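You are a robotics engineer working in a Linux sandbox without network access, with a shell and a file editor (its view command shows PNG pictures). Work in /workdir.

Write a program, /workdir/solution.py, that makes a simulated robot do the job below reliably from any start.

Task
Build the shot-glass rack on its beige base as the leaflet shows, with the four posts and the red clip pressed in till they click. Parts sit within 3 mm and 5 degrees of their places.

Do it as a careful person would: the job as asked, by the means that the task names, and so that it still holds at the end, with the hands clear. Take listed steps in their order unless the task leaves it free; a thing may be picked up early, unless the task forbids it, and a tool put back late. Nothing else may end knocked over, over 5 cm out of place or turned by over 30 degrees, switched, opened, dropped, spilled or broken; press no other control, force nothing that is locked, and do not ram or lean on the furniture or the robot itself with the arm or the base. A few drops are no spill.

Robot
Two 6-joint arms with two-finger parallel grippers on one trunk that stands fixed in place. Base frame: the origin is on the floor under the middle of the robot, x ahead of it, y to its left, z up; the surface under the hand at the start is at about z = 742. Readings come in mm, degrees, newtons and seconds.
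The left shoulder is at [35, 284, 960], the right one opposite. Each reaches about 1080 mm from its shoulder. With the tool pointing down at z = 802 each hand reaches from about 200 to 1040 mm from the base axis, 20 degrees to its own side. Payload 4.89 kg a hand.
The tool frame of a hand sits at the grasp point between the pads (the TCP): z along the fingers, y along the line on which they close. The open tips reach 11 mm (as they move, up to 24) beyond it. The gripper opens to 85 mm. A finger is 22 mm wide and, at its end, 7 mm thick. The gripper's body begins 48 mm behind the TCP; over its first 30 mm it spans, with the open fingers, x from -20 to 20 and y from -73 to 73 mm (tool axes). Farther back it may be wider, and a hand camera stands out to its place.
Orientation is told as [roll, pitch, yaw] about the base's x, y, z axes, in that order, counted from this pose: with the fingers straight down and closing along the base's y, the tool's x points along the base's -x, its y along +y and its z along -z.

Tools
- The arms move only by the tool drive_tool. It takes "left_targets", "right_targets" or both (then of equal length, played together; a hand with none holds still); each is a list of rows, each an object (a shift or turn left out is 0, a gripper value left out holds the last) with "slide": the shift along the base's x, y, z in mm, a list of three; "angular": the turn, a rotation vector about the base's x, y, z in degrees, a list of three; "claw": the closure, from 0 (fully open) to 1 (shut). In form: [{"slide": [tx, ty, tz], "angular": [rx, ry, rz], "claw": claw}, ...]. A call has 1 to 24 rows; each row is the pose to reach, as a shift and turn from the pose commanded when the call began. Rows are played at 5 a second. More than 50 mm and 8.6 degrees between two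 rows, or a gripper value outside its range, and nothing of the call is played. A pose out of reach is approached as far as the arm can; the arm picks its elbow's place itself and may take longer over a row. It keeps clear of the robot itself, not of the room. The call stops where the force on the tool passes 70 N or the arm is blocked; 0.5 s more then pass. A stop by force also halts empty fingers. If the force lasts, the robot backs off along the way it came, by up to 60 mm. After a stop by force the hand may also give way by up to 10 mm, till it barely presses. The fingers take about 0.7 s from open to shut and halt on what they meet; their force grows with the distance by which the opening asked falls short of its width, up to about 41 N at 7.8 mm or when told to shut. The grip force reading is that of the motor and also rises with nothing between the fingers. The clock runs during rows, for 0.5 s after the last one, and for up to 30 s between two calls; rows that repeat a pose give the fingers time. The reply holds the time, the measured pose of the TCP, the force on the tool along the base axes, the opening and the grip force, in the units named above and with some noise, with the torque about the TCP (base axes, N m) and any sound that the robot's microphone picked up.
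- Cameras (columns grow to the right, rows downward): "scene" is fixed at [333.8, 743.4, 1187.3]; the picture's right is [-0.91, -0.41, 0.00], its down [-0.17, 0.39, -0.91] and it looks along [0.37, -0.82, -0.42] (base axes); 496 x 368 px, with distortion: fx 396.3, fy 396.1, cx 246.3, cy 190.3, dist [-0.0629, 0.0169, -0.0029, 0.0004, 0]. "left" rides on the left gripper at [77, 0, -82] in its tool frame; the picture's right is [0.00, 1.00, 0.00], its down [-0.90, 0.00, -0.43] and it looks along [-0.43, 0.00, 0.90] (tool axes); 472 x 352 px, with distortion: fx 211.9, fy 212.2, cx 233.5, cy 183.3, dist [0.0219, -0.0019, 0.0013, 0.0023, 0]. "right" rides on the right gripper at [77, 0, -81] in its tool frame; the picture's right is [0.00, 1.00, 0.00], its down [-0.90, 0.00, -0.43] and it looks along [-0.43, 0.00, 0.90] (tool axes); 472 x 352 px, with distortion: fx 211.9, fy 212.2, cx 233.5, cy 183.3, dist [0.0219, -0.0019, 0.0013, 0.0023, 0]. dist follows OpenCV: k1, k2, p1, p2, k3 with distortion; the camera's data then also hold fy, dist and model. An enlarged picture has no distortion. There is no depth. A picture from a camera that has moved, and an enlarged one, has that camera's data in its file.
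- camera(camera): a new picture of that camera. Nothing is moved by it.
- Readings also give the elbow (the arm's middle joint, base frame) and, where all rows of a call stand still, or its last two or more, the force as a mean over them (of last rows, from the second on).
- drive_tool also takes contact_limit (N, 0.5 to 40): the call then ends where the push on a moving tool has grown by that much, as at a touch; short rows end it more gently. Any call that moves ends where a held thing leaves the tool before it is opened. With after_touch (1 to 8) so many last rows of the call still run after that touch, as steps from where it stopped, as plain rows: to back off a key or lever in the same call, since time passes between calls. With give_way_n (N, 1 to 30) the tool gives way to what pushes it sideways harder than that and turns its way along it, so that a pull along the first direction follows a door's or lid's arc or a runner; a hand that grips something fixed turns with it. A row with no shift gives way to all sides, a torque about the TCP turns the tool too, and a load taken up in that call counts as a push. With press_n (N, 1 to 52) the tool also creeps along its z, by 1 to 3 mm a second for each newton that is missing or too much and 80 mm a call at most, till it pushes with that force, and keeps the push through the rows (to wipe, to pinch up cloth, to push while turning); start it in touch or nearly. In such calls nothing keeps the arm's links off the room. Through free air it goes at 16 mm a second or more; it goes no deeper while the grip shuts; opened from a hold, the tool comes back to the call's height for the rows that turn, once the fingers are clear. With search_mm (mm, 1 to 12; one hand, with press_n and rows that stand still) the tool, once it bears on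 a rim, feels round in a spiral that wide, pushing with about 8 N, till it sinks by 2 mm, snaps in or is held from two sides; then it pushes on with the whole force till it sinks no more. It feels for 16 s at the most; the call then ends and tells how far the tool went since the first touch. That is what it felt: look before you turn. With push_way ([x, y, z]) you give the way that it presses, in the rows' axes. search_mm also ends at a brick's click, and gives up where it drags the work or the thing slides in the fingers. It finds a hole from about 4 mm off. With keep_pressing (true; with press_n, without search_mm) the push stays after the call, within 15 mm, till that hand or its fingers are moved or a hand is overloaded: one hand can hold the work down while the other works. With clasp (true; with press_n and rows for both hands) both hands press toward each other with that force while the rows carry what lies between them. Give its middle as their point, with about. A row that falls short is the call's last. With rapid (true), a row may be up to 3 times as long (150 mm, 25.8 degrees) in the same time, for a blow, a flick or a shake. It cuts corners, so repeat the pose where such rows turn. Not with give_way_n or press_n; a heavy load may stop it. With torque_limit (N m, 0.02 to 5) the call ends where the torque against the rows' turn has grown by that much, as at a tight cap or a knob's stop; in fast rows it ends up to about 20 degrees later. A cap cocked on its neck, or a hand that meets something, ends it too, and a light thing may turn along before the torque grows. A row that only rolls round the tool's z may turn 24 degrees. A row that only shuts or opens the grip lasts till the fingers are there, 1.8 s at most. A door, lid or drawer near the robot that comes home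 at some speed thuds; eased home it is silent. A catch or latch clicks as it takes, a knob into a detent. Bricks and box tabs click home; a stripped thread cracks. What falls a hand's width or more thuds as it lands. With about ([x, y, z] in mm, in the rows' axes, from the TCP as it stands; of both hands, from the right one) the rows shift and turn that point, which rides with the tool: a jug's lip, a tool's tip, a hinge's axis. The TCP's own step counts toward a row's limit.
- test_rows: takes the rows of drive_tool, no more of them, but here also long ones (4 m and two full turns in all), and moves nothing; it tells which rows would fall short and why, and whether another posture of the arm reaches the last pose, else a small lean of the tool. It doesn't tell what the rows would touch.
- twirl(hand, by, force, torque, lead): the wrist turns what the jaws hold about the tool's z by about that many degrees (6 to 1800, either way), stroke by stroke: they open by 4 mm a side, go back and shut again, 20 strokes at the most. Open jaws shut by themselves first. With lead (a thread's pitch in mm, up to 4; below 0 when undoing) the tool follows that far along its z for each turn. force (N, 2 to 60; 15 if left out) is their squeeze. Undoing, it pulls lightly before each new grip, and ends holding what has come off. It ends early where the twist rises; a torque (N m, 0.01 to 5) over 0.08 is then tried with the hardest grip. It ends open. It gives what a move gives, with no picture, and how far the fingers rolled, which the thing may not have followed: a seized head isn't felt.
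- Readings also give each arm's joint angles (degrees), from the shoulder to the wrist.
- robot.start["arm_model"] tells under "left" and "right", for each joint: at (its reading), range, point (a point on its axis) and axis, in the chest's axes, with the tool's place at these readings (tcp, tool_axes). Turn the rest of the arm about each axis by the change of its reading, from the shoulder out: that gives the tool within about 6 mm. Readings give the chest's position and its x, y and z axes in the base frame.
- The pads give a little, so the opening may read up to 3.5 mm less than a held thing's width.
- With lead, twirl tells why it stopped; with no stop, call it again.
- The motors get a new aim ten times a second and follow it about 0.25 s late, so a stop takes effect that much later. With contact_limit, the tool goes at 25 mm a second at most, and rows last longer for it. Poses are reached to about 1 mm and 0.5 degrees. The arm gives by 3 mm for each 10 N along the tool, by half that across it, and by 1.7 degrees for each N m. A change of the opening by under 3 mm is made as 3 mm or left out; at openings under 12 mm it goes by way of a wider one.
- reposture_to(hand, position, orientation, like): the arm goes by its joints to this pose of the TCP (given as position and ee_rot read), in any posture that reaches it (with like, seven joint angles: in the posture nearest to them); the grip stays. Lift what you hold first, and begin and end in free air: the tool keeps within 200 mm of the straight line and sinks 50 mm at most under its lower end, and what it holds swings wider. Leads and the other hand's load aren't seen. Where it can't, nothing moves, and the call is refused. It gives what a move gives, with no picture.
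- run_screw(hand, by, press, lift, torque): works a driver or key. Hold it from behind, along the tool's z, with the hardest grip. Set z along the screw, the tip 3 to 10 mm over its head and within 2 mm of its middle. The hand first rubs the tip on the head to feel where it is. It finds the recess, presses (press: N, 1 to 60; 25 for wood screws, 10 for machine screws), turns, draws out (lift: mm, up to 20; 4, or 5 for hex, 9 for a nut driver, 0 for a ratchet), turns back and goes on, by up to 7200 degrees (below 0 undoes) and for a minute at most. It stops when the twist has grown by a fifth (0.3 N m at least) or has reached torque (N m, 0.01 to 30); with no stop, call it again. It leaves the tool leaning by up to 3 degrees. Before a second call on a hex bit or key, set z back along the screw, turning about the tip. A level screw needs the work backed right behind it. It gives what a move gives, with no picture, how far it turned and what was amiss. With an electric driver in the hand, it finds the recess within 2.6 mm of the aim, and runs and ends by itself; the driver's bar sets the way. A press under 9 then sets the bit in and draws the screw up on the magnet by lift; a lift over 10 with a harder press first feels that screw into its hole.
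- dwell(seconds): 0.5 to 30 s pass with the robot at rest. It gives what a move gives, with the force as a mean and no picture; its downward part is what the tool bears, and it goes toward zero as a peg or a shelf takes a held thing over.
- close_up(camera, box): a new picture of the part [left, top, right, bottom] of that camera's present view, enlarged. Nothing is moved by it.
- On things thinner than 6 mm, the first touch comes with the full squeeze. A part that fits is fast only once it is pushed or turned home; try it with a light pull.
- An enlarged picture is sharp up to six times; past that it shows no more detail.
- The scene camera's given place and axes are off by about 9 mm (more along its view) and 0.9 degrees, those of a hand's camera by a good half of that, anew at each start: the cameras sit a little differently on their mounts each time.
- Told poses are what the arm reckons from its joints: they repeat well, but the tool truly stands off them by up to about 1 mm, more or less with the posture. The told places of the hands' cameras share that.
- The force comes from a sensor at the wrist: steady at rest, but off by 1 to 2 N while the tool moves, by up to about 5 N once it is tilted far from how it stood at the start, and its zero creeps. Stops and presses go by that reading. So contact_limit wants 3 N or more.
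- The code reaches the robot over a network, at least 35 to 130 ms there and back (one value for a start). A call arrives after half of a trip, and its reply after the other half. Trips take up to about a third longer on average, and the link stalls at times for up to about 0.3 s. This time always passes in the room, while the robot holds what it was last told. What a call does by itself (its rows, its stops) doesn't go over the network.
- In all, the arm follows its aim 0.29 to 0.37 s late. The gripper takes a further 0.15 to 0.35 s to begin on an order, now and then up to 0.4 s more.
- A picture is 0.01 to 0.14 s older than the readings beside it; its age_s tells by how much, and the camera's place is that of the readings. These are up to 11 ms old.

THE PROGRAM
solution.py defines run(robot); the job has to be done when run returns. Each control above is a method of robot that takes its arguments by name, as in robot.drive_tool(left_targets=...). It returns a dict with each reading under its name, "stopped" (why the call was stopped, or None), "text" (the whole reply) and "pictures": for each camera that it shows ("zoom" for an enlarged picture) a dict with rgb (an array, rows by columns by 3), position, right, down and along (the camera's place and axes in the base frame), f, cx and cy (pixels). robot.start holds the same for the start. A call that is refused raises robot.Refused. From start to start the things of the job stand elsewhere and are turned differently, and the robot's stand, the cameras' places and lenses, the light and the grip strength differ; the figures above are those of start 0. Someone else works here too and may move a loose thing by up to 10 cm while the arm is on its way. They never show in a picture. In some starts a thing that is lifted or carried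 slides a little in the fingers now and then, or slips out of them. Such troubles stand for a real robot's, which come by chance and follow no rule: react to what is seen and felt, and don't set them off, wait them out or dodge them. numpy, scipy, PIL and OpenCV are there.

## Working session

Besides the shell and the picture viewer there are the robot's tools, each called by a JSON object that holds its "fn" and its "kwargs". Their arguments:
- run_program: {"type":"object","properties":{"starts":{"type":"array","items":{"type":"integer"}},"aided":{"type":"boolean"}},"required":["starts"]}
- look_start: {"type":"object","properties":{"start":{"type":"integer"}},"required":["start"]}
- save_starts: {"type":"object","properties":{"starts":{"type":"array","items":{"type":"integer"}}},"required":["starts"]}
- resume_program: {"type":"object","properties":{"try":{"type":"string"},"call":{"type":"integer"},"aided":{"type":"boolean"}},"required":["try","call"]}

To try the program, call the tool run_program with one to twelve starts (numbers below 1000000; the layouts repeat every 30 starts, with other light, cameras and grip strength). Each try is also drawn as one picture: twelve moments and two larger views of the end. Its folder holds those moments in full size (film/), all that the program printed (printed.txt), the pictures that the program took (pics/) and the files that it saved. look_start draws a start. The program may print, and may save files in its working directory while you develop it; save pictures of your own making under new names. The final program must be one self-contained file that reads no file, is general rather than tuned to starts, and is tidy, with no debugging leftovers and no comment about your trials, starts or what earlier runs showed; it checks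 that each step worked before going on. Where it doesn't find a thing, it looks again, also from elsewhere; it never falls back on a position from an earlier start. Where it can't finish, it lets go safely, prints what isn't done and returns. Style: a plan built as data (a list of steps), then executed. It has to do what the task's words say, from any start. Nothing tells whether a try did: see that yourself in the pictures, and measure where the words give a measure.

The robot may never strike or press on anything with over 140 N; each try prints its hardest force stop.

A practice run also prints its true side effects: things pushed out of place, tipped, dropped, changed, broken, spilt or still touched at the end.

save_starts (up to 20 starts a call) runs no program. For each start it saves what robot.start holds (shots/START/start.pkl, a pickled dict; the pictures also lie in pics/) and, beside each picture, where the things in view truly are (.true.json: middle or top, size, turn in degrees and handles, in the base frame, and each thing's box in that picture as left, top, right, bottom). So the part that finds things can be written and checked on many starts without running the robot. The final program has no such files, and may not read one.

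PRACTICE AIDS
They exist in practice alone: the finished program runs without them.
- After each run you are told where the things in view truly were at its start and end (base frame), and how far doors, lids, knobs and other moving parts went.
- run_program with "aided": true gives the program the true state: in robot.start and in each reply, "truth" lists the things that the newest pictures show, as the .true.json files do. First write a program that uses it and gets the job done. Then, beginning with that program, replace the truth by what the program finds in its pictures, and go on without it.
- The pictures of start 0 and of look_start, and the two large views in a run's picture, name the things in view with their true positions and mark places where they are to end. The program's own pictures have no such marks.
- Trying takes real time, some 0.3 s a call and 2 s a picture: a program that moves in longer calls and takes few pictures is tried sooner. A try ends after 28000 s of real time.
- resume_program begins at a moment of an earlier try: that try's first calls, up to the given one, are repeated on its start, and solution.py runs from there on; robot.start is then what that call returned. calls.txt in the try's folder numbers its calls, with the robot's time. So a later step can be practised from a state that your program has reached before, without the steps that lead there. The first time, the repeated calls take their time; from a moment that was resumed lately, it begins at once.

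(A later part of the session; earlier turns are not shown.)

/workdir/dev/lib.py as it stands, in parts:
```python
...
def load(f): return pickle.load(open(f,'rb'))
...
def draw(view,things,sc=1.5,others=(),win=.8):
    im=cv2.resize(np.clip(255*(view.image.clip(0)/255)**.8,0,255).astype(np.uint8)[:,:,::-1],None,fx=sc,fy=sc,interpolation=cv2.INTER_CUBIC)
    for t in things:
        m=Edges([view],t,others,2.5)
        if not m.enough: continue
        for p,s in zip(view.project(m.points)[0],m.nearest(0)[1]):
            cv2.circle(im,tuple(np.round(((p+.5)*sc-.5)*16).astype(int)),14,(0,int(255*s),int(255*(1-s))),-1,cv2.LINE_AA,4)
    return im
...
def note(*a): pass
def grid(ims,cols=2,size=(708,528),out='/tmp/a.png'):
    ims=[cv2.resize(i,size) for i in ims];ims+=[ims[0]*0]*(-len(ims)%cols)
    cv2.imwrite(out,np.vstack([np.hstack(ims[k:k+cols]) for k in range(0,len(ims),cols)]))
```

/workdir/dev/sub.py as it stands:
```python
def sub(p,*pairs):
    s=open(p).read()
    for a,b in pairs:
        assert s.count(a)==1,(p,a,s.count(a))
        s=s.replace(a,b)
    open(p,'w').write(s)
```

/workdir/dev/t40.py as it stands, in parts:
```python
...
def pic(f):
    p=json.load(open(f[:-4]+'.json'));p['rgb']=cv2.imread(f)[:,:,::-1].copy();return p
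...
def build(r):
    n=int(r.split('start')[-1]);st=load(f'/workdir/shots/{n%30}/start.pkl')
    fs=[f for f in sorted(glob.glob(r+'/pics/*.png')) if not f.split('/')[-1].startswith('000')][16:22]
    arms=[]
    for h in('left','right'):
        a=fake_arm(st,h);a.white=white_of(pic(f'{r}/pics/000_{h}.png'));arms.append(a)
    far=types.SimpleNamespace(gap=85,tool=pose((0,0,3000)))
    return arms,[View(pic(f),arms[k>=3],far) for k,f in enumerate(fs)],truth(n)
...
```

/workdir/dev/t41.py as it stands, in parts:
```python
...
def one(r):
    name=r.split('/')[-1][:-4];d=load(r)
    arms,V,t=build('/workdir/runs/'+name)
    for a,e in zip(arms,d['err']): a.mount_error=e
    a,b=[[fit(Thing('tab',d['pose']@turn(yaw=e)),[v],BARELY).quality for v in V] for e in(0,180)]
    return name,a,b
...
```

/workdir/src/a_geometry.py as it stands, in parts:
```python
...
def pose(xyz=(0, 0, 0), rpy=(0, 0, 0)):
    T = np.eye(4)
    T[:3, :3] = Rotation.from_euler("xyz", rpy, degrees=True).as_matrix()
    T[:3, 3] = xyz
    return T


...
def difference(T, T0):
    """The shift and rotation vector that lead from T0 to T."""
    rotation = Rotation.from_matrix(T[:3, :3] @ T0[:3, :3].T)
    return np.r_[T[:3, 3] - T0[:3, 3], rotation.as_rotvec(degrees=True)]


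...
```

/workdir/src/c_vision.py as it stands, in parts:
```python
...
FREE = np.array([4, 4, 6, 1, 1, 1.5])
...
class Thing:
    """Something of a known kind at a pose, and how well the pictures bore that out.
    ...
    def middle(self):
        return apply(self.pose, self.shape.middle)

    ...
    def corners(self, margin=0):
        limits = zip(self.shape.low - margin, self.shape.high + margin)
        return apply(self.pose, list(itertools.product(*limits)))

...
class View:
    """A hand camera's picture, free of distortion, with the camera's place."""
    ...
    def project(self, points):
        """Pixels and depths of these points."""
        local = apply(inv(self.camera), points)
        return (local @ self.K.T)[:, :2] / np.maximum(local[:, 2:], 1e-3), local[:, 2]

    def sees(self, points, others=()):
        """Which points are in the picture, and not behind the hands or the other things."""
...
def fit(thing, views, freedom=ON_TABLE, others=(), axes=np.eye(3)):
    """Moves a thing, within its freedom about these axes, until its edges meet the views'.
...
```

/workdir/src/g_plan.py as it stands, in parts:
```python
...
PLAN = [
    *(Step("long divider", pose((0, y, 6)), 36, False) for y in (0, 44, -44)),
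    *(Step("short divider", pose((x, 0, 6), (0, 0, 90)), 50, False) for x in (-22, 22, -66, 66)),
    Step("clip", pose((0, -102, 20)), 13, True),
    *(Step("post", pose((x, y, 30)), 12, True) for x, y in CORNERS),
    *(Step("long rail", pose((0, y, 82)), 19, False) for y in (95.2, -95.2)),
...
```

{"fn": "run_program", "kwargs": {"starts": [67,40,41,42,43,44,45,46,47,48,49,50]}}

```text
start 67: the program ran to its end; ended at 873 s after 468 calls; force stops 0; side effects: none; picture: runs/023_start67/film.png
truly, at the start (base frame, mm): glass rack base middle [574.0, 14.0, 762.0], turned -90.0 degrees; long divider middle [544.0, -185.0, 771.0], turned 10.0 degrees; long divider middle [556.0, -252.0, 771.0], turned 10.0 degrees; long divider middle [574.0, -352.0, 771.0], turned 10.0 degrees; short divider middle [550.0, -218.0, 771.0], turned 10.0 degrees; short divider middle [562.0, -285.0, 771.0], turned 10.0 degrees; short divider middle [568.0, -319.0, 771.0], turned 10.0 degrees; short divider middle [580.0, -386.0, 771.0], turned 10.0 degrees; long rail middle [615.0, 171.0, 749.0], turned 0.0 degrees; short rail middle [580.0, 231.0, 749.0], turned 3.0 degrees; long rail middle [615.0, 275.0, 749.0], turned 0.0 degrees; short rail middle [503.0, 331.0, 749.0], turned 178.0 degrees; corner post middle [830.0, 261.0, 750.0], turned 23.0 degrees; corner post middle [750.0, -116.0, 751.0], turned -69.0 degrees; corner post middle [747.0, 8.0, 783.0], turned -82.0 degrees; corner post middle [741.0, -348.0, 751.0], turned 3.0 degrees
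truly, at the end (base frame, mm): glass rack base middle [574.0, 14.0, 762.0], turned -90.0 degrees; long divider middle [621.0, 15.0, 772.0], turned 91.0 degrees; long divider middle [577.0, 14.0, 772.0], turned 91.0 degrees; long divider middle [533.0, 14.0, 772.0], turned 90.0 degrees; short divider middle [577.0, 36.0, 773.0], turned 0.0 degrees; short divider middle [577.0, -7.0, 773.0], turned 0.0 degrees; short divider middle [576.0, 80.0, 773.0], turned 0.0 degrees; short divider middle [577.0, -52.0, 773.0], turned 1.0 degrees; long rail middle [672.0, 15.0, 832.0], turned -90.0 degrees; short rail middle [576.0, 131.0, 831.0], turned 0.0 degrees; long rail middle [481.0, 13.0, 832.0], turned -90.0 degrees; short rail middle [578.0, -103.0, 831.0], turned -180.0 degrees; corner post middle [673.0, -102.0, 807.0], turned 90.0 degrees; corner post middle [481.0, 131.0, 807.0], turned 33.0 degrees; corner post middle [671.0, 132.0, 807.0], turned -59.0 degrees; corner post middle [483.0, -103.0, 807.0], turned -180.0 degrees

start 40: the program ran to its end; ended at 1078 s after 562 calls; force stops 0; side effects: none; picture: runs/023_start40/film.png
truly, at the start (base frame, mm): glass rack base middle [642.0, 50.0, 762.0], turned -88.0 degrees; long divider middle [608.0, -150.0, 771.0], turned 22.0 degrees; long divider middle [634.0, -213.0, 771.0], turned 22.0 degrees; long divider middle [673.0, -307.0, 771.0], turned 22.0 degrees; short divider middle [621.0, -181.0, 771.0], turned 22.0 degrees; short divider middle [647.0, -244.0, 771.0], turned 22.0 degrees; short divider middle [660.0, -276.0, 771.0], turned 22.0 degrees; short divider middle [686.0, -338.0, 771.0], turned 22.0 degrees; long rail middle [634.0, 224.0, 749.0], turned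 3.0 degrees; short rail middle [655.0, 273.0, 749.0], turned 0.0 degrees; long rail middle [641.0, 335.0, 749.0], turned 1.0 degrees; short rail middle [665.0, 378.0, 749.0], turned -2.0 degrees; corner post middle [856.0, 296.0, 750.0], turned 102.0 degrees; corner post middle [806.0, -80.0, 751.0], turned 58.0 degrees; corner post middle [828.0, 145.0, 751.0], turned 92.0 degrees; corner post middle [791.0, 14.0, 783.0], turned -90.0 degrees
truly, at the end (base frame, mm): glass rack base middle [642.0, 50.0, 762.0], turned -88.0 degrees; long divider middle [645.0, 50.0, 772.0], turned 92.0 degrees; long divider middle [689.0, 52.0, 772.0], turned 92.0 degrees; long divider middle [601.0, 48.0, 772.0], turned 92.0 degrees; short divider middle [645.0, 72.0, 773.0], turned 2.0 degrees; short divider middle [646.0, 28.0, 773.0], turned 2.0 degrees; short divider middle [643.0, 116.0, 773.0], turned 3.0 degrees; short divider middle [648.0, -16.0, 773.0], turned 2.0 degrees; long rail middle [740.0, 54.0, 832.0], turned 92.0 degrees; short rail middle [650.0, -68.0, 831.0], turned 2.0 degrees; long rail middle [550.0, 46.0, 832.0], turned -88.0 degrees; short rail middle [641.0, 167.0, 831.0], turned 2.0 degrees; corner post middle [555.0, -71.0, 807.0], turned -15.0 degrees; corner post middle [545.0, 163.0, 807.0], turned 22.0 degrees; corner post middle [745.0, -63.0, 807.0], turned 82.0 degrees; corner post middle [735.0, 171.0, 807.0], turned -57.0 degrees
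Setback with the long rail: the long rail slipped out of the jaws.

start 41: the program ran to its end; ended at 874 s after 456 calls; force stops 0; side effects: none; picture: runs/023_start41/film.png
truly, at the start (base frame, mm): glass rack base middle [600.0, 83.0, 762.0], turned 2.0 degrees; long divider middle [590.0, -170.0, 771.0], turned -11.0 degrees; long divider middle [577.0, -237.0, 771.0], turned -11.0 degrees; long divider middle [558.0, -337.0, 771.0], turned -11.0 degrees; short divider middle [584.0, -203.0, 771.0], turned -11.0 degrees; short divider middle [571.0, -270.0, 771.0], turned -11.0 degrees; short divider middle [564.0, -304.0, 771.0], turned -11.0 degrees; short divider middle [551.0, -370.0, 771.0], turned -11.0 degrees; long rail middle [665.0, 221.0, 749.0], turned 0.0 degrees; short rail middle [669.0, 276.0, 749.0], turned 3.0 degrees; long rail middle [653.0, 334.0, 749.0], turned -178.0 degrees; short rail middle [669.0, 387.0, 749.0], turned -4.0 degrees; corner post middle [818.0, 208.0, 751.0], turned -128.0 degrees; corner post middle [793.0, 68.0, 783.0], turned -96.0 degrees; corner post middle [788.0, 18.0, 783.0], turned -96.0 degrees; corner post middle [755.0, -244.0, 751.0], turned 55.0 degrees
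truly, at the end (base frame, mm): glass rack base middle [602.0, 84.0, 762.0], turned 2.0 degrees; long divider middle [603.0, 42.0, 772.0], turned 1.0 degrees; long divider middle [601.0, 130.0, 772.0], turned 2.0 degrees; long divider middle [602.0, 86.0, 772.0], turned 1.0 degrees; short divider middle [668.0, 89.0, 773.0], turned 91.0 degrees; short divider middle [536.0, 85.0, 773.0], turned 92.0 degrees; short divider middle [624.0, 87.0, 773.0], turned 92.0 degrees; short divider middle [580.0, 86.0, 773.0], turned 92.0 degrees; long rail middle [599.0, 181.0, 832.0], turned 2.0 degrees; short rail middle [719.0, 89.0, 831.0], turned -88.0 degrees; long rail middle [605.0, -9.0, 832.0], turned -178.0 degrees; short rail middle [485.0, 83.0, 831.0], turned -88.0 degrees; corner post middle [716.0, 185.0, 807.0], turned 150.0 degrees; corner post middle [487.0, -12.0, 807.0], turned 121.0 degrees; corner post middle [482.0, 178.0, 807.0], turned 32.0 degrees; corner post middle [721.0, -5.0, 807.0], turned -124.0 degrees

start 42: the program ran to its end; ended at 806 s after 444 calls; force stops 0; side effects: none; picture: runs/023_start42/film.png
truly, at the start (base frame, mm): glass rack base middle [551.0, 98.0, 762.0], turned -96.0 degrees; long divider middle [536.0, -111.0, 771.0], turned 16.0 degrees; long divider middle [555.0, -176.0, 771.0], turned 16.0 degrees; long divider middle [584.0, -274.0, 771.0], turned 16.0 degrees; short divider middle [546.0, -144.0, 771.0], turned 16.0 degrees; short divider middle [565.0, -209.0, 771.0], turned 16.0 degrees; short divider middle [574.0, -242.0, 771.0], turned 16.0 degrees; short divider middle [594.0, -307.0, 771.0], turned 16.0 degrees; long rail middle [606.0, 273.0, 749.0], turned -1.0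 degrees; short rail middle [578.0, 327.0, 749.0], turned 0.0 degrees; long rail middle [609.0, 368.0, 749.0], turned 0.0 degrees; short rail middle [668.0, 439.0, 749.0], turned -178.0 degrees; corner post middle [789.0, 320.0, 751.0], turned -72.0 degrees; corner post middle [734.0, 159.0, 783.0], turned -87.0 degrees; corner post middle [736.0, 109.0, 783.0], turned -87.0 degrees; corner post middle [739.0, 60.0, 783.0], turned -87.0 degrees
truly, at the end (base frame, mm): glass rack base middle [552.0, 99.0, 762.0], turned -96.0 degrees; long divider middle [598.0, 94.0, 772.0], turned 84.0 degrees; long divider middle [555.0, 99.0, 772.0], turned 84.0 degrees; long divider middle [511.0, 104.0, 772.0], turned 84.0 degrees; short divider middle [557.0, 121.0, 773.0], turned -6.0 degrees; short divider middle [553.0, 77.0, 773.0], turned -6.0 degrees; short divider middle [562.0, 165.0, 773.0], turned -6.0 degrees; short divider middle [548.0, 34.0, 773.0], turned -6.0 degrees; long rail middle [650.0, 89.0, 832.0], turned -96.0 degrees; short rail middle [542.0, -17.0, 831.0], turned -7.0 degrees; long rail middle [460.0, 110.0, 832.0], turned -96.0 degrees; short rail middle [567.0, 216.0, 831.0], turned 174.0 degrees; corner post middle [636.0, -28.0, 807.0], turned 4.0 degrees; corner post middle [473.0, 226.0, 807.0], turned 54.0 degrees; corner post middle [447.0, -7.0, 807.0], turned -157.0 degrees; corner post middle [662.0, 205.0, 807.0], turned -97.0 degrees

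start 43: the program ran to its end; ended at 1214 s after 603 calls; force stops 0; side effects: none; picture: runs/023_start43/film.png
truly, at the start (base frame, mm): glass rack base middle [638.0, 48.0, 762.0], turned -91.0 degrees; long divider middle [618.0, -124.0, 771.0], turned 3.0 degrees; long divider middle [622.0, -192.0, 771.0], turned 3.0 degrees; long divider middle [627.0, -294.0, 771.0], turned 3.0 degrees; short divider middle [620.0, -158.0, 771.0], turned 3.0 degrees; short divider middle [624.0, -226.0, 771.0], turned 3.0 degrees; short divider middle [625.0, -260.0, 771.0], turned 3.0 degrees; short divider middle [629.0, -328.0, 771.0], turned 3.0 degrees; long rail middle [635.0, 229.0, 749.0], turned 2.0 degrees; short rail middle [655.0, 273.0, 749.0], turned 0.0 degrees; long rail middle [670.0, 320.0, 749.0], turned 2.0 degrees; short rail middle [659.0, 391.0, 749.0], turned 2.0 degrees; corner post middle [784.0, 144.0, 783.0], turned -87.0 degrees; corner post middle [786.0, 94.0, 783.0], turned -87.0 degrees; corner post middle [789.0, 44.0, 783.0], turned -87.0 degrees; corner post middle [791.0, -6.0, 783.0], turned -87.0 degrees
truly, at the end (base frame, mm): glass rack base middle [639.0, 50.0, 762.0], turned -91.0 degrees; long divider middle [642.0, 50.0, 772.0], turned 89.0 degrees; long divider middle [598.0, 51.0, 772.0], turned 89.0 degrees; long divider middle [686.0, 49.0, 772.0], turned 89.0 degrees; short divider middle [641.0, -16.0, 773.0], turned -1.0 degrees; short divider middle [643.0, 116.0, 773.0], turned -1.0 degrees; short divider middle [642.0, 72.0, 773.0], turned -1.0 degrees; short divider middle [642.0, 28.0, 773.0], turned -1.0 degrees; long rail middle [737.0, 49.0, 832.0], turned -91.0 degrees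; short rail middle [640.0, -67.0, 831.0], turned -1.0 degrees; long rail middle [546.0, 51.0, 832.0], turned -91.0 degrees; short rail middle [643.0, 167.0, 831.0], turned -1.0 degrees; corner post middle [735.0, -68.0, 807.0], turned -121.0 degrees; corner post middle [545.0, -65.0, 807.0], turned -150.0 degrees; corner post middle [738.0, 166.0, 807.0], turned -61.0 degrees; corner post middle [548.0, 169.0, 807.0], turned 61.0 degrees
Setback with the short divider: the short divider slipped out of the jaws.
Setback with the clip: the clip does not lie as it did.
Setback with the long rail: the fingers met something on their way to the long rail.

start 44: the program ran to its end; ended at 1066 s after 560 calls; force stops 0; side effects: none; picture: runs/023_start44/film.png
truly, at the start (base frame, mm): glass rack base middle [551.0, 144.0, 762.0], turned -102.0 degrees; long divider middle [568.0, -71.0, 771.0], turned -1.0 degrees; long divider middle [567.0, -139.0, 771.0], turned -1.0 degrees; long divider middle [565.0, -241.0, 771.0], turned -1.0 degrees; short divider middle [568.0, -105.0, 771.0], turned -1.0 degrees; short divider middle [566.0, -173.0, 771.0], turned -1.0 degrees; short divider middle [566.0, -207.0, 771.0], turned -1.0 degrees; short divider middle [565.0, -275.0, 771.0], turned -1.0 degrees; long rail middle [615.0, 321.0, 749.0], turned 0.0 degrees; short rail middle [600.0, 373.0, 749.0], turned 3.0 degrees; long rail middle [542.0, 421.0, 749.0], turned -3.0 degrees; short rail middle [567.0, 484.0, 749.0], turned -6.0 degrees; corner post middle [799.0, 377.0, 750.0], turned 70.0 degrees; corner post middle [743.0, 200.0, 783.0], turned -90.0 degrees; corner post middle [753.0, 284.0, 751.0], turned -17.0 degrees;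 corner post middle [716.0, -155.0, 751.0], turned -79.0 degrees
truly, at the end (base frame, mm): glass rack base middle [551.0, 144.0, 762.0], turned -102.0 degrees; long divider middle [511.0, 152.0, 772.0], turned -102.0 degrees; long divider middle [597.0, 135.0, 772.0], turned 78.0 degrees; long divider middle [554.0, 144.0, 772.0], turned 78.0 degrees; short divider middle [558.0, 165.0, 773.0], turned -12.0 degrees; short divider middle [550.0, 122.0, 773.0], turned -12.0 degrees; short divider middle [568.0, 208.0, 773.0], turned -11.0 degrees; short divider middle [541.0, 79.0, 773.0], turned -12.0 degrees; long rail middle [647.0, 124.0, 832.0], turned -102.0 degrees; short rail middle [531.0, 28.0, 831.0], turned -12.0 degrees; long rail middle [461.0, 162.0, 832.0], turned -102.0 degrees; short rail middle [578.0, 258.0, 831.0], turned -11.0 degrees; corner post middle [437.0, 48.0, 807.0], turned -12.0 degrees; corner post middle [485.0, 277.0, 807.0], turned 49.0 degrees; corner post middle [624.0, 10.0, 807.0], turned 63.0 degrees; corner post middle [671.0, 239.0, 807.0], turned -102.0 degrees
Setback with the short rail: the jaws did not close on the short rail.

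start 45: the program ran to its end; ended at 1130 s after 572 calls; force stops 0; side effects: none; picture: runs/023_start45/film.png
truly, at the start (base frame, mm): glass rack base middle [576.0, 38.0, 762.0], turned 167.0 degrees; long divider middle [633.0, -182.0, 771.0], turned -16.0 degrees; long divider middle [615.0, -248.0, 771.0], turned -16.0 degrees; long divider middle [588.0, -346.0, 771.0], turned -16.0 degrees; short divider middle [624.0, -215.0, 771.0], turned -16.0 degrees; short divider middle [606.0, -280.0, 771.0], turned -16.0 degrees; short divider middle [597.0, -313.0, 771.0], turned -16.0 degrees; short divider middle [578.0, -379.0, 771.0], turned -16.0 degrees; long rail middle [658.0, 222.0, 749.0], turned -3.0 degrees; short rail middle [655.0, 273.0, 749.0], turned 0.0 degrees; long rail middle [634.0, 323.0, 749.0], turned 3.0 degrees; short rail middle [607.0, 389.0, 749.0], turned -1.0 degrees; corner post middle [849.0, 308.0, 750.0], turned 23.0 degrees; corner post middle [815.0, -179.0, 751.0], turned -104.0 degrees; corner post middle [816.0, -288.0, 751.0], turned 122.0 degrees; corner post middle [819.0, 222.0, 751.0], turned 94.0 degrees
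truly, at the end (base frame, mm): glass rack base middle [578.0, 38.0, 762.0], turned 168.0 degrees; long divider middle [577.0, 35.0, 772.0], turned -12.0 degrees; long divider middle [568.0, -8.0, 772.0], turned -12.0 degrees; long divider middle [587.0, 78.0, 772.0], turned -12.0 degrees; short divider middle [513.0, 49.0, 773.0], turned 78.0 degrees; short divider middle [642.0, 21.0, 773.0], turned 78.0 degrees; short divider middle [556.0, 40.0, 773.0], turned 78.0 degrees; short divider middle [599.0, 31.0, 773.0], turned 78.0 degrees; long rail middle [597.0, 128.0, 832.0], turned -12.0 degrees; short rail middle [692.0, 10.0, 831.0], turned -102.0 degrees; long rail middle [557.0, -58.0, 832.0], turned -12.0 degrees; short rail middle [463.0, 60.0, 831.0], turned -102.0 degrees; corner post middle [671.0, -83.0, 807.0], turned 89.0 degrees; corner post middle [483.0, 153.0, 807.0], turned 47.0 degrees; corner post middle [712.0, 103.0, 807.0], turned -102.0 degrees; corner post middle [443.0, -33.0, 807.0], turned -83.0 degrees
Setback with the short divider: the short divider slipped out of the jaws.
Setback with the short divider: the short divider does not lie as it did.

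start 46: the program ran to its end; ended at 858 s after 464 calls; force stops 0; side effects: none; picture: runs/023_start46/film.png
truly, at the start (base frame, mm): glass rack base middle [572.0, 130.0, 762.0], turned -97.0 degrees; long divider middle [502.0, -98.0, 771.0], turned 35.0 degrees; long divider middle [541.0, -154.0, 771.0], turned 35.0 degrees; long divider middle [601.0, -237.0, 771.0], turned 35.0 degrees; short divider middle [522.0, -126.0, 771.0], turned 35.0 degrees; short divider middle [561.0, -181.0, 771.0], turned 35.0 degrees; short divider middle [581.0, -209.0, 771.0], turned 35.0 degrees; short divider middle [620.0, -264.0, 771.0], turned 35.0 degrees; long rail middle [632.0, 318.0, 749.0], turned -1.0 degrees; short rail middle [617.0, 366.0, 749.0], turned 3.0 degrees; long rail middle [658.0, 427.0, 749.0], turned 175.0 degrees; short rail middle [605.0, 477.0, 749.0], turned 0.0 degrees; corner post middle [782.0, 358.0, 751.0], turned 67.0 degrees; corner post middle [744.0, 21.0, 751.0], turned 96.0 degrees; corner post middle [738.0, 168.0, 783.0], turned -96.0 degrees; corner post middle [733.0, 118.0, 783.0], turned -96.0 degrees
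truly, at the end (base frame, mm): glass rack base middle [575.0, 133.0, 762.0], turned -98.0 degrees; long divider middle [578.0, 132.0, 772.0], turned 82.0 degrees; long divider middle [621.0, 126.0, 772.0], turned 82.0 degrees; long divider middle [534.0, 138.0, 772.0], turned 82.0 degrees; short divider middle [580.0, 155.0, 773.0], turned -8.0 degrees; short divider middle [574.0, 111.0, 773.0], turned -8.0 degrees; short divider middle [587.0, 197.0, 773.0], turned -8.0 degrees; short divider middle [569.0, 67.0, 773.0], turned -8.0 degrees; long rail middle [672.0, 119.0, 832.0], turned -98.0 degrees; short rail middle [562.0, 16.0, 831.0], turned -8.0 degrees; long rail middle [483.0, 145.0, 832.0], turned 82.0 degrees; short rail middle [594.0, 248.0, 831.0], turned -8.0 degrees; corner post middle [656.0, 4.0, 807.0], turned -20.0 degrees; corner post middle [499.0, 261.0, 807.0], turned 20.0 degrees; corner post middle [468.0, 29.0, 807.0], turned 172.0 degrees; corner post middle [688.0, 235.0, 807.0], turned -68.0 degrees

start 47: the program ran to its end; ended at 1022 s after 533 calls; force stops 0; side effects: none; picture: runs/023_start47/film.png
truly, at the start (base frame, mm): glass rack base middle [571.0, 157.0, 762.0], turned 180.0 degrees; long divider middle [511.0, -57.0, 771.0], turned 6.0 degrees; long divider middle [518.0, -124.0, 771.0], turned 6.0 degrees; long divider middle [529.0, -226.0, 771.0], turned 6.0 degrees; short divider middle [514.0, -91.0, 771.0], turned 6.0 degrees; short divider middle [522.0, -158.0, 771.0], turned 6.0 degrees; short divider middle [525.0, -192.0, 771.0], turned 6.0 degrees; short divider middle [532.0, -260.0, 771.0], turned 6.0 degrees; long rail middle [569.0, 322.0, 749.0], turned 1.0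 degrees; short rail middle [584.0, 379.0, 749.0], turned 4.0 degrees; long rail middle [615.0, 425.0, 749.0], turned 0.0 degrees; short rail middle [468.0, 466.0, 749.0], turned -1.0 degrees; corner post middle [666.0, 8.0, 751.0], turned 54.0 degrees; corner post middle [737.0, 71.0, 751.0], turned -179.0 degrees; corner post middle [569.0, 13.0, 751.0], turned -40.0 degrees; corner post middle [747.0, -4.0, 751.0], turned -123.0 degrees
truly, at the end (base frame, mm): glass rack base middle [571.0, 156.0, 762.0], turned 180.0 degrees; long divider middle [572.0, 197.0, 772.0], turned 0.0 degrees; long divider middle [571.0, 109.0, 772.0], turned 0.0 degrees; long divider middle [572.0, 153.0, 772.0], turned 0.0 degrees; short divider middle [549.0, 153.0, 773.0], turned -91.0 degrees; short divider middle [505.0, 154.0, 773.0], turned -90.0 degrees; short divider middle [637.0, 153.0, 773.0], turned 90.0 degrees; short divider middle [593.0, 153.0, 773.0], turned 90.0 degrees; long rail middle [571.0, 58.0, 832.0], turned -1.0 degrees; short rail middle [688.0, 152.0, 831.0], turned -90.0 degrees; long rail middle [572.0, 248.0, 832.0], turned 0.0 degrees; short rail middle [454.0, 154.0, 831.0], turned -90.0 degrees; corner post middle [688.0, 57.0, 807.0], turned -133.0 degrees; corner post middle [689.0, 247.0, 807.0], turned -11.0 degrees; corner post middle [454.0, 59.0, 807.0], turned -92.0 degrees; corner post middle [455.0, 249.0, 807.0], turned 24.0 degrees

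start 48: the program ran to its end; ended at 1001 s after 516 calls; force stops 0; side effects: none; picture: runs/023_start48/film.png
truly, at the start (base frame, mm): glass rack base middle [596.0, -65.0, 762.0], turned -93.0 degrees; long divider middle [609.0, -263.0, 771.0], turned -13.0 degrees; long divider middle [594.0, -329.0, 771.0], turned -13.0 degrees; long divider middle [571.0, -429.0, 771.0], turned -13.0 degrees; short divider middle [601.0, -296.0, 771.0], turned -13.0 degrees; short divider middle [586.0, -363.0, 771.0], turned -13.0 degrees; short divider middle [578.0, -396.0, 771.0], turned -13.0 degrees; short divider middle [563.0, -462.0, 771.0], turned -13.0 degrees; long rail middle [665.0, 121.0, 749.0], turned 0.0 degrees; short rail middle [690.0, 169.0, 749.0], turned 1.0 degrees; long rail middle [600.0, 218.0, 749.0], turned 0.0 degrees; short rail middle [611.0, 286.0, 749.0], turned -1.0 degrees; corner post middle [779.0, 82.0, 751.0], turned -6.0 degrees; corner post middle [809.0, 237.0, 751.0], turned 110.0 degrees; corner post middle [777.0, -343.0, 751.0], turned 115.0 degrees; corner post middle [763.0, -192.0, 751.0], turned 90.0 degrees
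truly, at the end (base frame, mm): glass rack base middle [595.0, -65.0, 762.0], turned -93.0 degrees; long divider middle [554.0, -62.0, 772.0], turned 87.0 degrees; long divider middle [642.0, -67.0, 772.0], turned 87.0 degrees; long divider middle [598.0, -65.0, 772.0], turned 87.0 degrees; short divider middle [595.0, -130.0, 773.0], turned -3.0 degrees; short divider middle [602.0, 1.0, 773.0], turned -3.0 degrees; short divider middle [600.0, -43.0, 773.0], turned -3.0 degrees; short divider middle [597.0, -86.0, 773.0], turned -3.0 degrees; long rail middle [694.0, -70.0, 832.0], turned -93.0 degrees; short rail middle [605.0, 52.0, 831.0], turned -3.0 degrees; long rail middle [503.0, -60.0, 832.0], turned -93.0 degrees; short rail middle [592.0, -182.0, 831.0], turned -3.0 degrees; corner post middle [510.0, 58.0, 807.0], turned -96.0 degrees; corner post middle [497.0, -176.0, 807.0], turned -35.0 degrees; corner post middle [687.0, -187.0, 807.0], turned -121.0 degrees; corner post middle [700.0, 47.0, 807.0], turned -91.0 degrees

start 49: the program ran to its end; ended at 1050 s after 567 calls; force stops 0; side effects: none; picture: runs/023_start49/film.png
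truly, at the start (base frame, mm): glass rack base middle [527.0, -28.0, 762.0], turned 1.0 degrees; long divider middle [516.0, -255.0, 771.0], turned 3.0 degrees; long divider middle [520.0, -323.0, 771.0], turned 3.0 degrees; long divider middle [525.0, -425.0, 771.0], turned 3.0 degrees; short divider middle [518.0, -289.0, 771.0], turned 3.0 degrees; short divider middle [521.0, -357.0, 771.0], turned 3.0 degrees; short divider middle [523.0, -391.0, 771.0], turned 3.0 degrees; short divider middle [527.0, -459.0, 771.0], turned 3.0 degrees; long rail middle [627.0, 118.0, 749.0], turned 2.0 degrees; short rail middle [559.0, 175.0, 749.0], turned -7.0 degrees; long rail middle [560.0, 229.0, 749.0], turned 0.0 degrees; short rail middle [660.0, 279.0, 749.0], turned -6.0 degrees; corner post middle [694.0, -120.0, 751.0], turned 52.0 degrees; corner post middle [736.0, -185.0, 751.0], turned 132.0 degrees; corner post middle [620.0, -181.0, 751.0], turned 178.0 degrees; corner post middle [528.0, -188.0, 751.0], turned -152.0 degrees
truly, at the end (base frame, mm): glass rack base middle [528.0, -28.0, 762.0], turned 2.0 degrees; long divider middle [528.0, -25.0, 772.0], turned 2.0 degrees; long divider middle [527.0, 19.0, 772.0], turned 2.0 degrees; long divider middle [530.0, -69.0, 772.0], turned 2.0 degrees; short divider middle [506.0, -26.0, 773.0], turned 92.0 degrees; short divider middle [551.0, -25.0, 773.0], turned 92.0 degrees; short divider middle [462.0, -27.0, 773.0], turned 92.0 degrees; short divider middle [594.0, -23.0, 773.0], turned 92.0 degrees; long rail middle [525.0, 70.0, 832.0], turned 2.0 degrees; short rail middle [645.0, -22.0, 831.0], turned -88.0 degrees; long rail middle [532.0, -120.0, 832.0], turned 2.0 degrees; short rail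 middle [411.0, -30.0, 831.0], turned -88.0 degrees; corner post middle [414.0, -124.0, 807.0], turned 53.0 degrees; corner post middle [642.0, 74.0, 807.0], turned -89.0 degrees; corner post middle [408.0, 66.0, 807.0], turned 32.0 degrees; corner post middle [648.0, -116.0, 807.0], turned -118.0 degrees
Setback with the short divider: the short divider slipped out of the jaws.

start 50: the program ran to its end; ended at 1180 s after 591 calls; force stops 0; side effects: none; picture: runs/023_start50/film.png
truly, at the start (base frame, mm): glass rack base middle [636.0, 52.0, 762.0], turned 88.0 degrees; long divider middle [653.0, -164.0, 771.0], turned 6.0 degrees; long divider middle [659.0, -231.0, 771.0], turned 6.0 degrees; long divider middle [670.0, -333.0, 771.0], turned 6.0 degrees; short divider middle [656.0, -198.0, 771.0], turned 6.0 degrees; short divider middle [663.0, -265.0, 771.0], turned 6.0 degrees; short divider middle [666.0, -299.0, 771.0], turned 6.0 degrees; short divider middle [673.0, -367.0, 771.0], turned 6.0 degrees; long rail middle [699.0, 224.0, 749.0], turned 5.0 degrees; short rail middle [668.0, 282.0, 749.0], turned 1.0 degrees; long rail middle [719.0, 330.0, 749.0], turned 179.0 degrees; short rail middle [594.0, 381.0, 749.0], turned 5.0 degrees; corner post middle [806.0, 127.0, 783.0], turned -79.0 degrees; corner post middle [815.0, 78.0, 783.0], turned -79.0 degrees; corner post middle [864.0, 236.0, 751.0], turned 98.0 degrees; corner post middle [832.0, -54.0, 751.0], turned -90.0 degrees
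truly, at the end (base frame, mm): glass rack base middle [637.0, 54.0, 762.0], turned 88.0 degrees; long divider middle [678.0, 53.0, 772.0], turned 88.0 degrees; long divider middle [634.0, 54.0, 772.0], turned 88.0 degrees; long divider middle [590.0, 56.0, 772.0], turned 88.0 degrees; short divider middle [632.0, -12.0, 773.0], turned -2.0 degrees; short divider middle [633.0, 33.0, 773.0], turned -2.0 degrees; short divider middle [635.0, 77.0, 773.0], turned -2.0 degrees; short divider middle [637.0, 120.0, 773.0], turned -2.0 degrees; long rail middle [539.0, 57.0, 832.0], turned -92.0 degrees; short rail middle [630.0, -63.0, 831.0], turned -2.0 degrees; long rail middle [729.0, 51.0, 832.0], turned 88.0 degrees; short rail middle [638.0, 171.0, 831.0], turned -2.0 degrees; corner post middle [535.0, -59.0, 807.0], turned -152.0 degrees; corner post middle [725.0, -66.0, 807.0], turned -91.0 degrees; corner post middle [733.0, 168.0, 807.0], turned 116.0 degrees; corner post middle [543.0, 175.0, 807.0], turned 38.0 degrees
Setback with the short divider: the short divider slipped out of the jaws.
```

```bash
cd /workdir; md5sum solution.py backup/solution_023.py runs/023_start40/solution.py
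cat > dev/last.py <<'EOF'
# last.py 'glob' cols scale : last film picture of each run
import sys,glob,cv2,numpy as np
ims=[]
for r in sorted(glob.glob('/workdir/runs/'+sys.argv[1])):
    f=sorted(glob.glob(r+'/film/*.png'))[-1]
    i=cv2.imread(f)[:,50:590].copy();cv2.putText(i,r.split('/')[-1],(4,390),0,0.6,(0,255,255),2);ims.append(cv2.resize(i,None,fx=float(sys.argv[3]),fy=float(sys.argv[3]),interpolation=cv2.INTER_AREA))
c=int(sys.argv[2]);ims+=[ims[0]*0]*(-len(ims)%c)
cv2.imwrite('/tmp/a.png',np.vstack([np.hstack(ims[k:k+c]) for k in range(0,len(ims),c)]))
EOF
python3 dev/last.py '023_*' 4 0.8; for r in runs/023_*; do echo "$r: $(cat $r/printed.txt | tr '\n' '|')"; done
```

```text
ed8d863ea7c3d079f87f21c61587f2cb  solution.py
ed8d863ea7c3d079f87f21c61587f2cb  backup/solution_023.py
ed8d863ea7c3d079f87f21c61587f2cb  runs/023_start40/solution.py
runs/023_start40: Setback with the long rail: the long rail slipped out of the jaws.|
runs/023_start41: 
runs/023_start42: 
runs/023_start43: Setback with the short divider: the short divider slipped out of the jaws.|Setback with the clip: the clip does not lie as it did.|Setback with the long rail: the fingers met something on their way to the long rail.|
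runs/023_start44: Setback with the short rail: the jaws did not close on the short rail.|
runs/023_start45: Setback with the short divider: the short divider slipped out of the jaws.|Setback with the short divider: the short divider does not lie as it did.|
runs/023_start46: 
runs/023_start47: 
runs/023_start48: 
runs/023_start49: Setback with the short divider: the short divider slipped out of the jaws.|
runs/023_start50: Setback with the short divider: the short divider slipped out of the jaws.|
runs/023_start67: 
```

View /tmp/a.png

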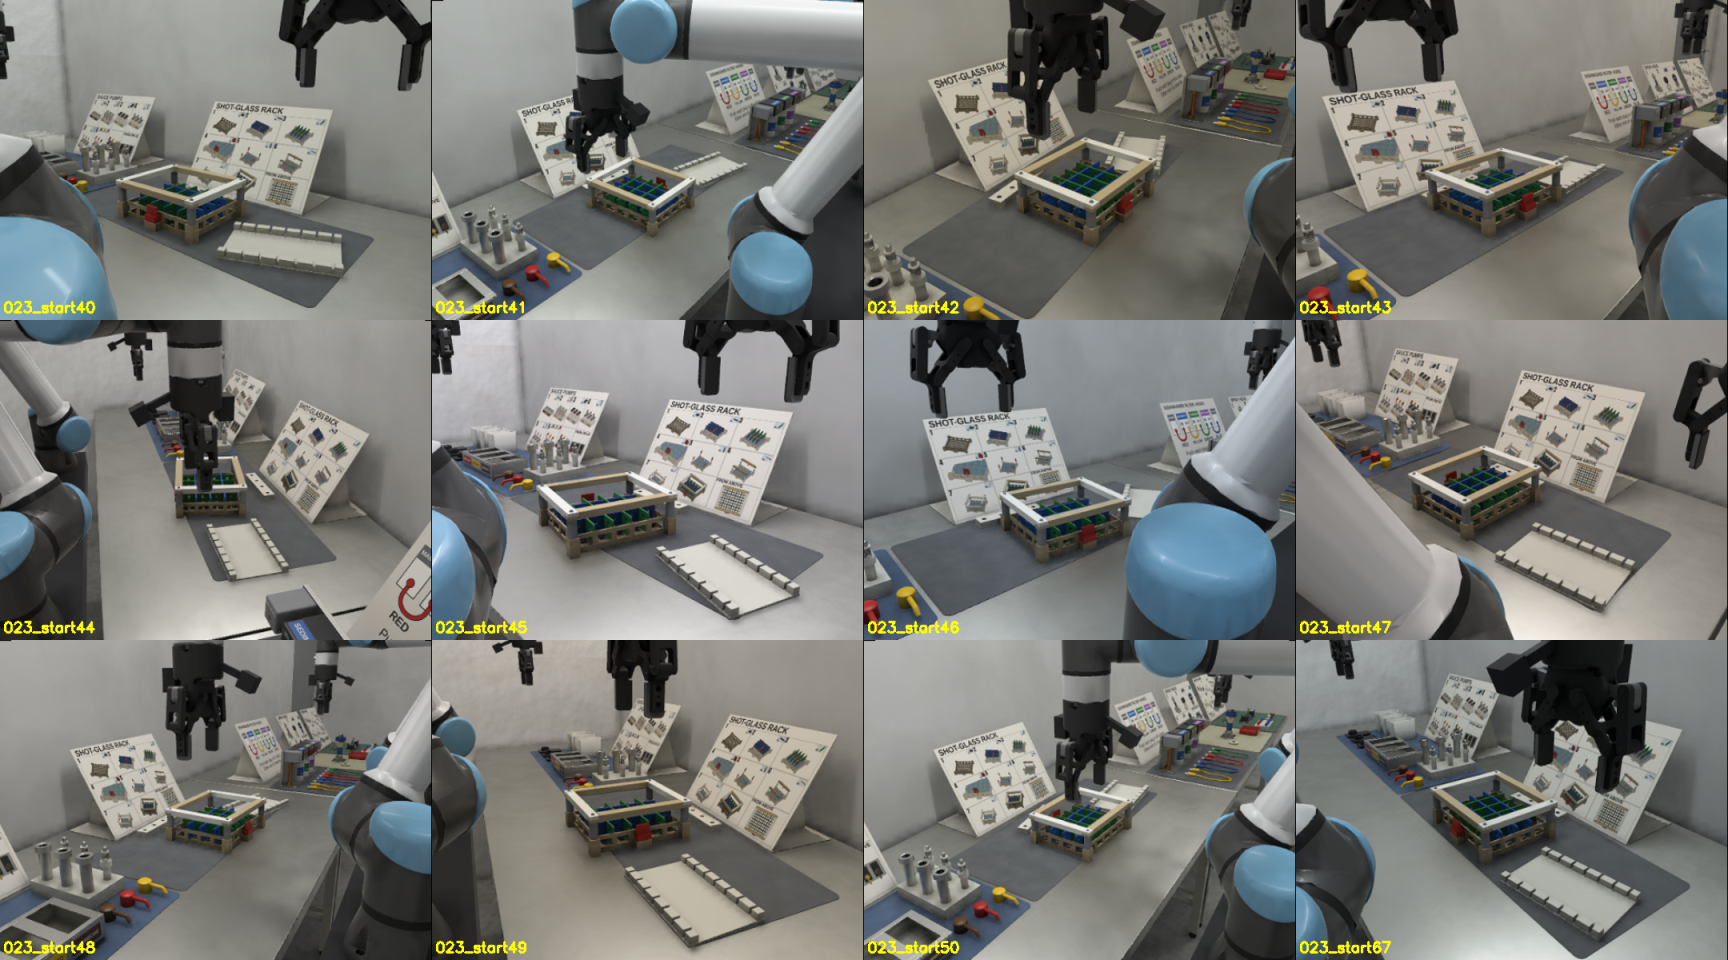

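```bash
cd /workdir/dev; cat > t45.py <<'EOF'
# end truth of run 023 (x y z yaw): base | 3 long dividers | 4 short | long,short,long,short rail | 4 posts
import numpy as np
D={
67:"574 14 762 -90|621 15 772 91,577 14 772 91,533 14 772 90|577 36 773 0,577 -7 773 0,576 80 773 0,577 -52 773 1|672 15 832 -90,576 131 831 0,481 13 832 -90,578 -103 831 -180|673 -102 807,481 131 807,671 132 807,483 -103 807",
40:"642 50 762 -88|645 50 772 92,689 52 772 92,601 48 772 92|645 72 773 2,646 28 773 2,643 116 773 3,648 -16 773 2|740 54 832 92,650 -68 831 2,550 46 832 -88,641 167 831 2|555 -71 807,545 163 807,745 -63 807,735 171 807",
41:"602 84 762 2|603 42 772 1,601 130 772 2,602 86 772 1|668 89 773 91,536 85 773 92,624 87 773 92,580 86 773 92|599 181 832 2,719 89 831 -88,605 -9 832 -178,485 83 831 -88|716 185 807,487 -12 807,482 178 807,721 -5 807",
42:"552 99 762 -96|598 94 772 84,555 99 772 84,511 104 772 84|557 121 773 -6,553 77 773 -6,562 165 773 -6,548 34 773 -6|650 89 832 -96,542 -17 831 -7,460 110 832 -96,567 216 831 174|636 -28 807,473 226 807,447 -7 807,662 205 807",
43:"639 50 762 -91|642 50 772 89,598 51 772 89,686 49 772 89|641 -16 773 -1,643 116 773 -1,642 72 773 -1,642 28 773 -1|737 49 832 -91,640 -67 831 -1,546 51 832 -91,643 167 831 -1|735 -68 807,545 -65 807,738 166 807,548 169 807",
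44:"551 144 762 -102|511 152 772 -102,597 135 772 78,554 144 772 78|558 165 773 -12,550 122 773 -12,568 208 773 -11,541 79 773 -12|647 124 832 -102,531 28 831 -12,461 162 832 -102,578 258 831 -11|437 48 807,485 277 807,624 10 807,671 239 807",
45:"578 38 762 168|577 35 772 -12,568 -8 772 -12,587 78 772 -12|513 49 773 78,642 21 773 78,556 40 773 78,599 31 773 78|597 128 832 -12,692 10 831 -102,557 -58 832 -12,463 60 831 -102|671 -83 807,483 153 807,712 103 807,443 -33 807",
46:"575 133 762 -98|578 132 772 82,621 126 772 82,534 138 772 82|580 155 773 -8,574 111 773 -8,587 197 773 -8,569 67 773 -8|672 119 832 -98,562 16 831 -8,483 145 832 82,594 248 831 -8|656 4 807,499 261 807,468 29 807,688 235 807",
47:"571 156 762 180|572 197 772 0,571 109 772 0,572 153 772 0|549 153 773 -91,505 154 773 -90,637 153 773 90,593 153 773 90|571 58 832 -1,688 152 831 -90,572 248 832 0,454 154 831 -90|688 57 807,689 247 807,454 59 807,455 249 807",
48:"595 -65 762 -93|554 -62 772 87,642 -67 772 87,598 -65 772 87|595 -130 773 -3,602 1 773 -3,600 -43 773 -3,597 -86 773 -3|694 -70 832 -93,605 52 831 -3,503 -60 832 -93,592 -182 831 -3|510 58 807,497 -176 807,687 -187 807,700 47 807",
49:"528 -28 762 2|528 -25 772 2,527 19 772 2,530 -69 772 2|506 -26 773 92,551 -25 773 92,462 -27 773 92,594 -23 773 92|525 70 832 2,645 -22 831 -88,532 -120 832 2,411 -30 831 -88|414 -124 807,642 74 807,408 66 807,648 -116 807",
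50:"637 54 762 88|678 53 772 88,634 54 772 88,590 56 772 88|632 -12 773 -2,633 33 773 -2,635 77 773 -2,637 120 773 -2|539 57 832 -92,630 -63 831 -2,729 51 832 88,638 171 831 -2|535 -59 807,725 -66 807,733 168 807,543 175 807"}
def parse(s): return [[np.array(p.split(),float) for p in g.split(',')] for g in s.split('|')]
SEATS=[[(0,y,772,0) for y in(0,44,-44)],[(x,0,772,90) for x in(22,-22,66,-66)],
       [(0,95,831,0),(0,-95,831,0),(117,0,831,90),(-117,0,831,90)],[(x,y,806.5,None) for x in(117,-117) for y in(95,-95)]]
if __name__=='__main__':
  for n,s in D.items():
    (b,),*G=parse(s);a=np.radians(b[3]);R=np.array([[np.cos(a),-np.sin(a)],[np.sin(a),np.cos(a)]]);o=b[:2]+R@(0,3)
    dm=da=0
    for parts,seats in zip(G,SEATS):
        for x,y,z,yaw in seats:
            w=np.r_[o+R@(x,y),z];p=min(parts,key=lambda p:np.linalg.norm(p[:3]-w));dm=max(dm,np.linalg.norm(p[:3]-w))
            if yaw is not None: da=max(da,abs((p[3]-b[3]-yaw+90)%180-90))
    print(n,'worst %.1f mm %.0f deg'%(dm,da))
EOF
python3 t45.py
python3 t40.py '023_*' > /dev/null
cat > t46.py <<'EOF'
# clip against its seat in the last views of each try
from t40 import *
from t45 import D,parse
def one(n):
    r=f'/workdir/runs/023_start{n}';d=load(f'/tmp/cal/023_start{n}.pkl');arms,_,_=build(r)
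    for a,e in zip(arms,d['err']): a.mount_error=e;a.gap=40
    b=parse(D[n])[0][0];T=pose((b[0],b[1],d['pose'][2,3]),(0,0,b[3]))@pose((0,3,0))
    riders=tuple(Thing(s.kind,s.seat) for s in PLAN if s.kind!='clip' and 'rail' not in s.kind)
    far=types.SimpleNamespace(gap=85,tool=pose((0,0,3000)));out=[]
    for f in sorted(glob.glob(r+'/pics/*.png'))[-26:]:
        best=None
        for a in arms:
            if 'zoom' not in f and a.name not in f.split('/')[-1]: continue
            v=View(pic(f),a,far);rack=fit(Thing('base',T,1,riders),[v],FREE)
            if best is None or rack.quality>best[0].quality: best=rack,v
        rack,v=best
        if rack.quality<.5: continue
        want=Thing('clip',rack.pose@PLAN[7].seat);c=fit(want,[v],np.array([3,3,3,3,3,3.]),rack.pieces,rack.pose[:3,:3])
        if c.quality>.45: out.append((c.quality,v,rack,f))
    if not out: return f'{n} no view',None
    out=sorted(out,key=lambda o:-o[0])[:5]
    for q,v,rack,f in out: v.shift=T@inv(rack.pose)
    want=Thing('clip',T@PLAN[7].seat);c=fit(want,[o[1] for o in out],np.array([3,3,3,3,3,3.]),Thing('base',T,1,riders).pieces,T[:3,:3])
    v=out[0][1];p=v.project([want.middle])[0][0];im=draw(v,[],1);h=int(45*v.f/norm(v.eye-want.middle))
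    im=np.pad(im,((h,h),(h,h),(0,0)));x,y=p.astype(int);im=cv2.resize(im[y:y+2*h,x:x+2*h],(240,240),interpolation=cv2.INTER_CUBIC);cv2.putText(im,str(n),(4,20),0,.7,(0,255,255),2)
    return f'{n} views {len(out)} q {c.quality:.2f} off {norm(c.middle-want.middle):.1f} mm (z {c.middle[2]-want.middle[2]:+.1f}) {norm(difference(c.pose,want.pose)[3:]):.1f} deg',im
with Pool(2) as p: R=p.map(one,list(D))
for t,_ in R: print(t)
grid([i for _,i in R if i is not None],6,(240,240))
EOF
python3 t46.py
```

```text
67 worst 1.7 mm 1 deg
40 worst 1.5 mm 1 deg
41 worst 2.1 mm 1 deg
42 worst 1.8 mm 1 deg
43 worst 1.5 mm 0 deg
44 worst 1.8 mm 1 deg
45 worst 1.4 mm 0 deg
46 worst 1.6 mm 0 deg
47 worst 1.5 mm 1 deg
48 worst 1.6 mm 0 deg
49 worst 1.7 mm 0 deg
50 worst 1.4 mm 0 degmultiprocessing.pool.RemoteTraceback: 
"""
Traceback (most recent call last):
  File "/workdir/dev/t46.py", line 25, in one
    im=np.pad(im,((h,h),(h,h),(0,0)));x,y=p.astype(int);im=cv2.resize(im[y:y+2*h,x:x+2*h],(240,240),interpolation=cv2.INTER_CUBIC);cv2.putText(im,str(n),(4,20),0,.7,(0,255,255),2)
                                                           ~~~~~~~~~~^^^^^^^^^^^^^^^^^^^^^^^^^^^^^^^^^^^^^^^^^^^^^^^^^^^^^^^^^^^^^
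cv2.error: OpenCV(4.12.0) /io/opencv/modules/imgproc/src/resize.cpp:4208: error: (-215:Assertion failed) !ssize.empty() in function 'resize'

"""

The above exception was the direct cause of the following exception:

Traceback (most recent call last):
  File "/workdir/dev/t46.py", line 27, in <module>
    with Pool(2) as p: R=p.map(one,list(D))
                         ~~~~~^^^^^^^^^^^^^
cv2.error: OpenCV(4.12.0) /io/opencv/modules/imgproc/src/resize.cpp:4208: error: (-215:Assertion failed) !ssize.empty() in function 'resize'
```

View /tmp/a.png

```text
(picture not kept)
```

```bash
cd /workdir/dev; python3 - <<'EOF'
from sub import sub
sub('t46.py',("        want=Thing('clip',rack.pose@PLAN[7].seat);c=","        if not v.sees(Thing('clip',rack.pose@PLAN[7].seat).corners()).mean()>.8: continue\n        want=Thing('clip',rack.pose@PLAN[7].seat);c="),
 ("240))\n","240),'/tmp/clips.png')\n"))
EOF
python3 t46.py
```

```text
67 views 4 q 0.59 off 0.4 mm (z +0.1) 2.2 deg
40 views 3 q 0.64 off 0.5 mm (z +0.1) 1.2 deg
41 views 4 q 0.72 off 0.2 mm (z +0.1) 1.1 deg
42 views 3 q 0.64 off 0.3 mm (z -0.2) 1.9 deg
43 views 4 q 0.55 off 0.2 mm (z +0.2) 0.4 deg
44 views 1 q 0.60 off 0.4 mm (z +0.0) 1.2 deg
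45 views 5 q 0.57 off 0.2 mm (z -0.1) 0.6 deg
46 views 4 q 0.65 off 0.3 mm (z -0.0) 1.2 deg
47 views 5 q 0.68 off 0.5 mm (z +0.3) 1.0 deg
48 views 3 q 0.53 off 0.3 mm (z -0.0) 0.8 deg
49 views 4 q 0.74 off 0.2 mm (z -0.2) 1.7 deg
50 views 5 q 0.62 off 0.3 mm (z +0.1) 1.5 deg
```

View /tmp/clips.png

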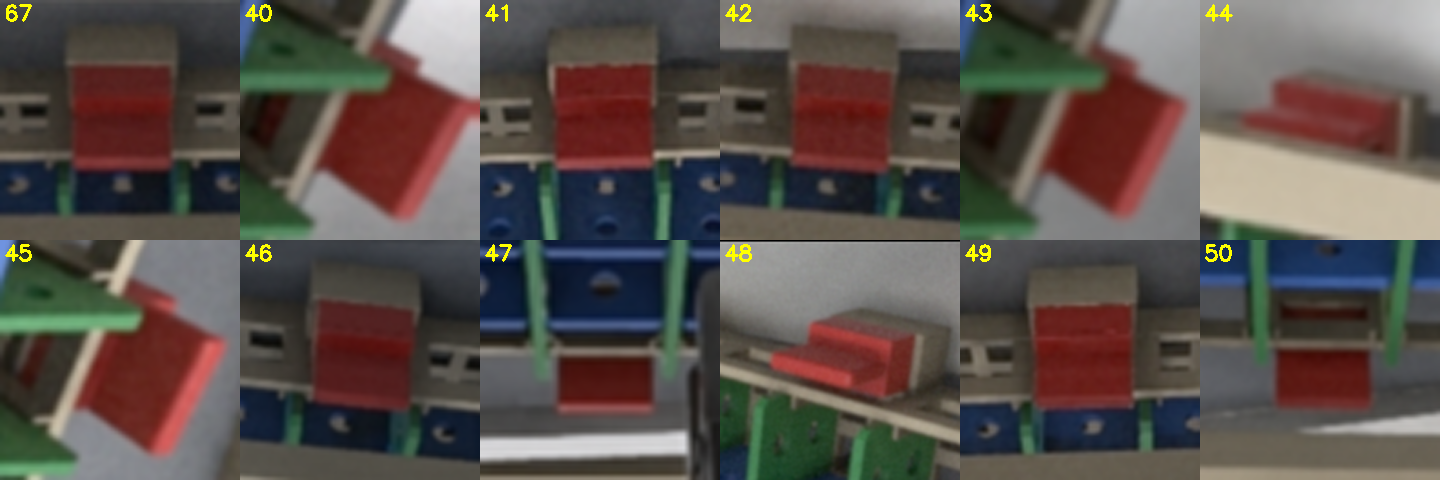

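```bash
cd /workdir; grep -nE 'open\(|pickle|truth|imwrite|print\(|TODO|debug|start [0-9]' solution.py; python3 -m pyflakes solution.py 2>&1 | head; md5sum solution.py backup/solution_023.py
```

```text
1799:                print(f"Setback with the {step.kind}: {trouble}.")
1836:        print(f"Stopped because {builder.trouble}. Not fitted:", ", ".join(step.kind for step in undone))
1838:        print(f"The hands are not clear, because {builder.trouble}.")
python3.13: No module named pyflakes
ed8d863ea7c3d079f87f21c61587f2cb  solution.py
ed8d863ea7c3d079f87f21c61587f2cb  backup/solution_023.py
```

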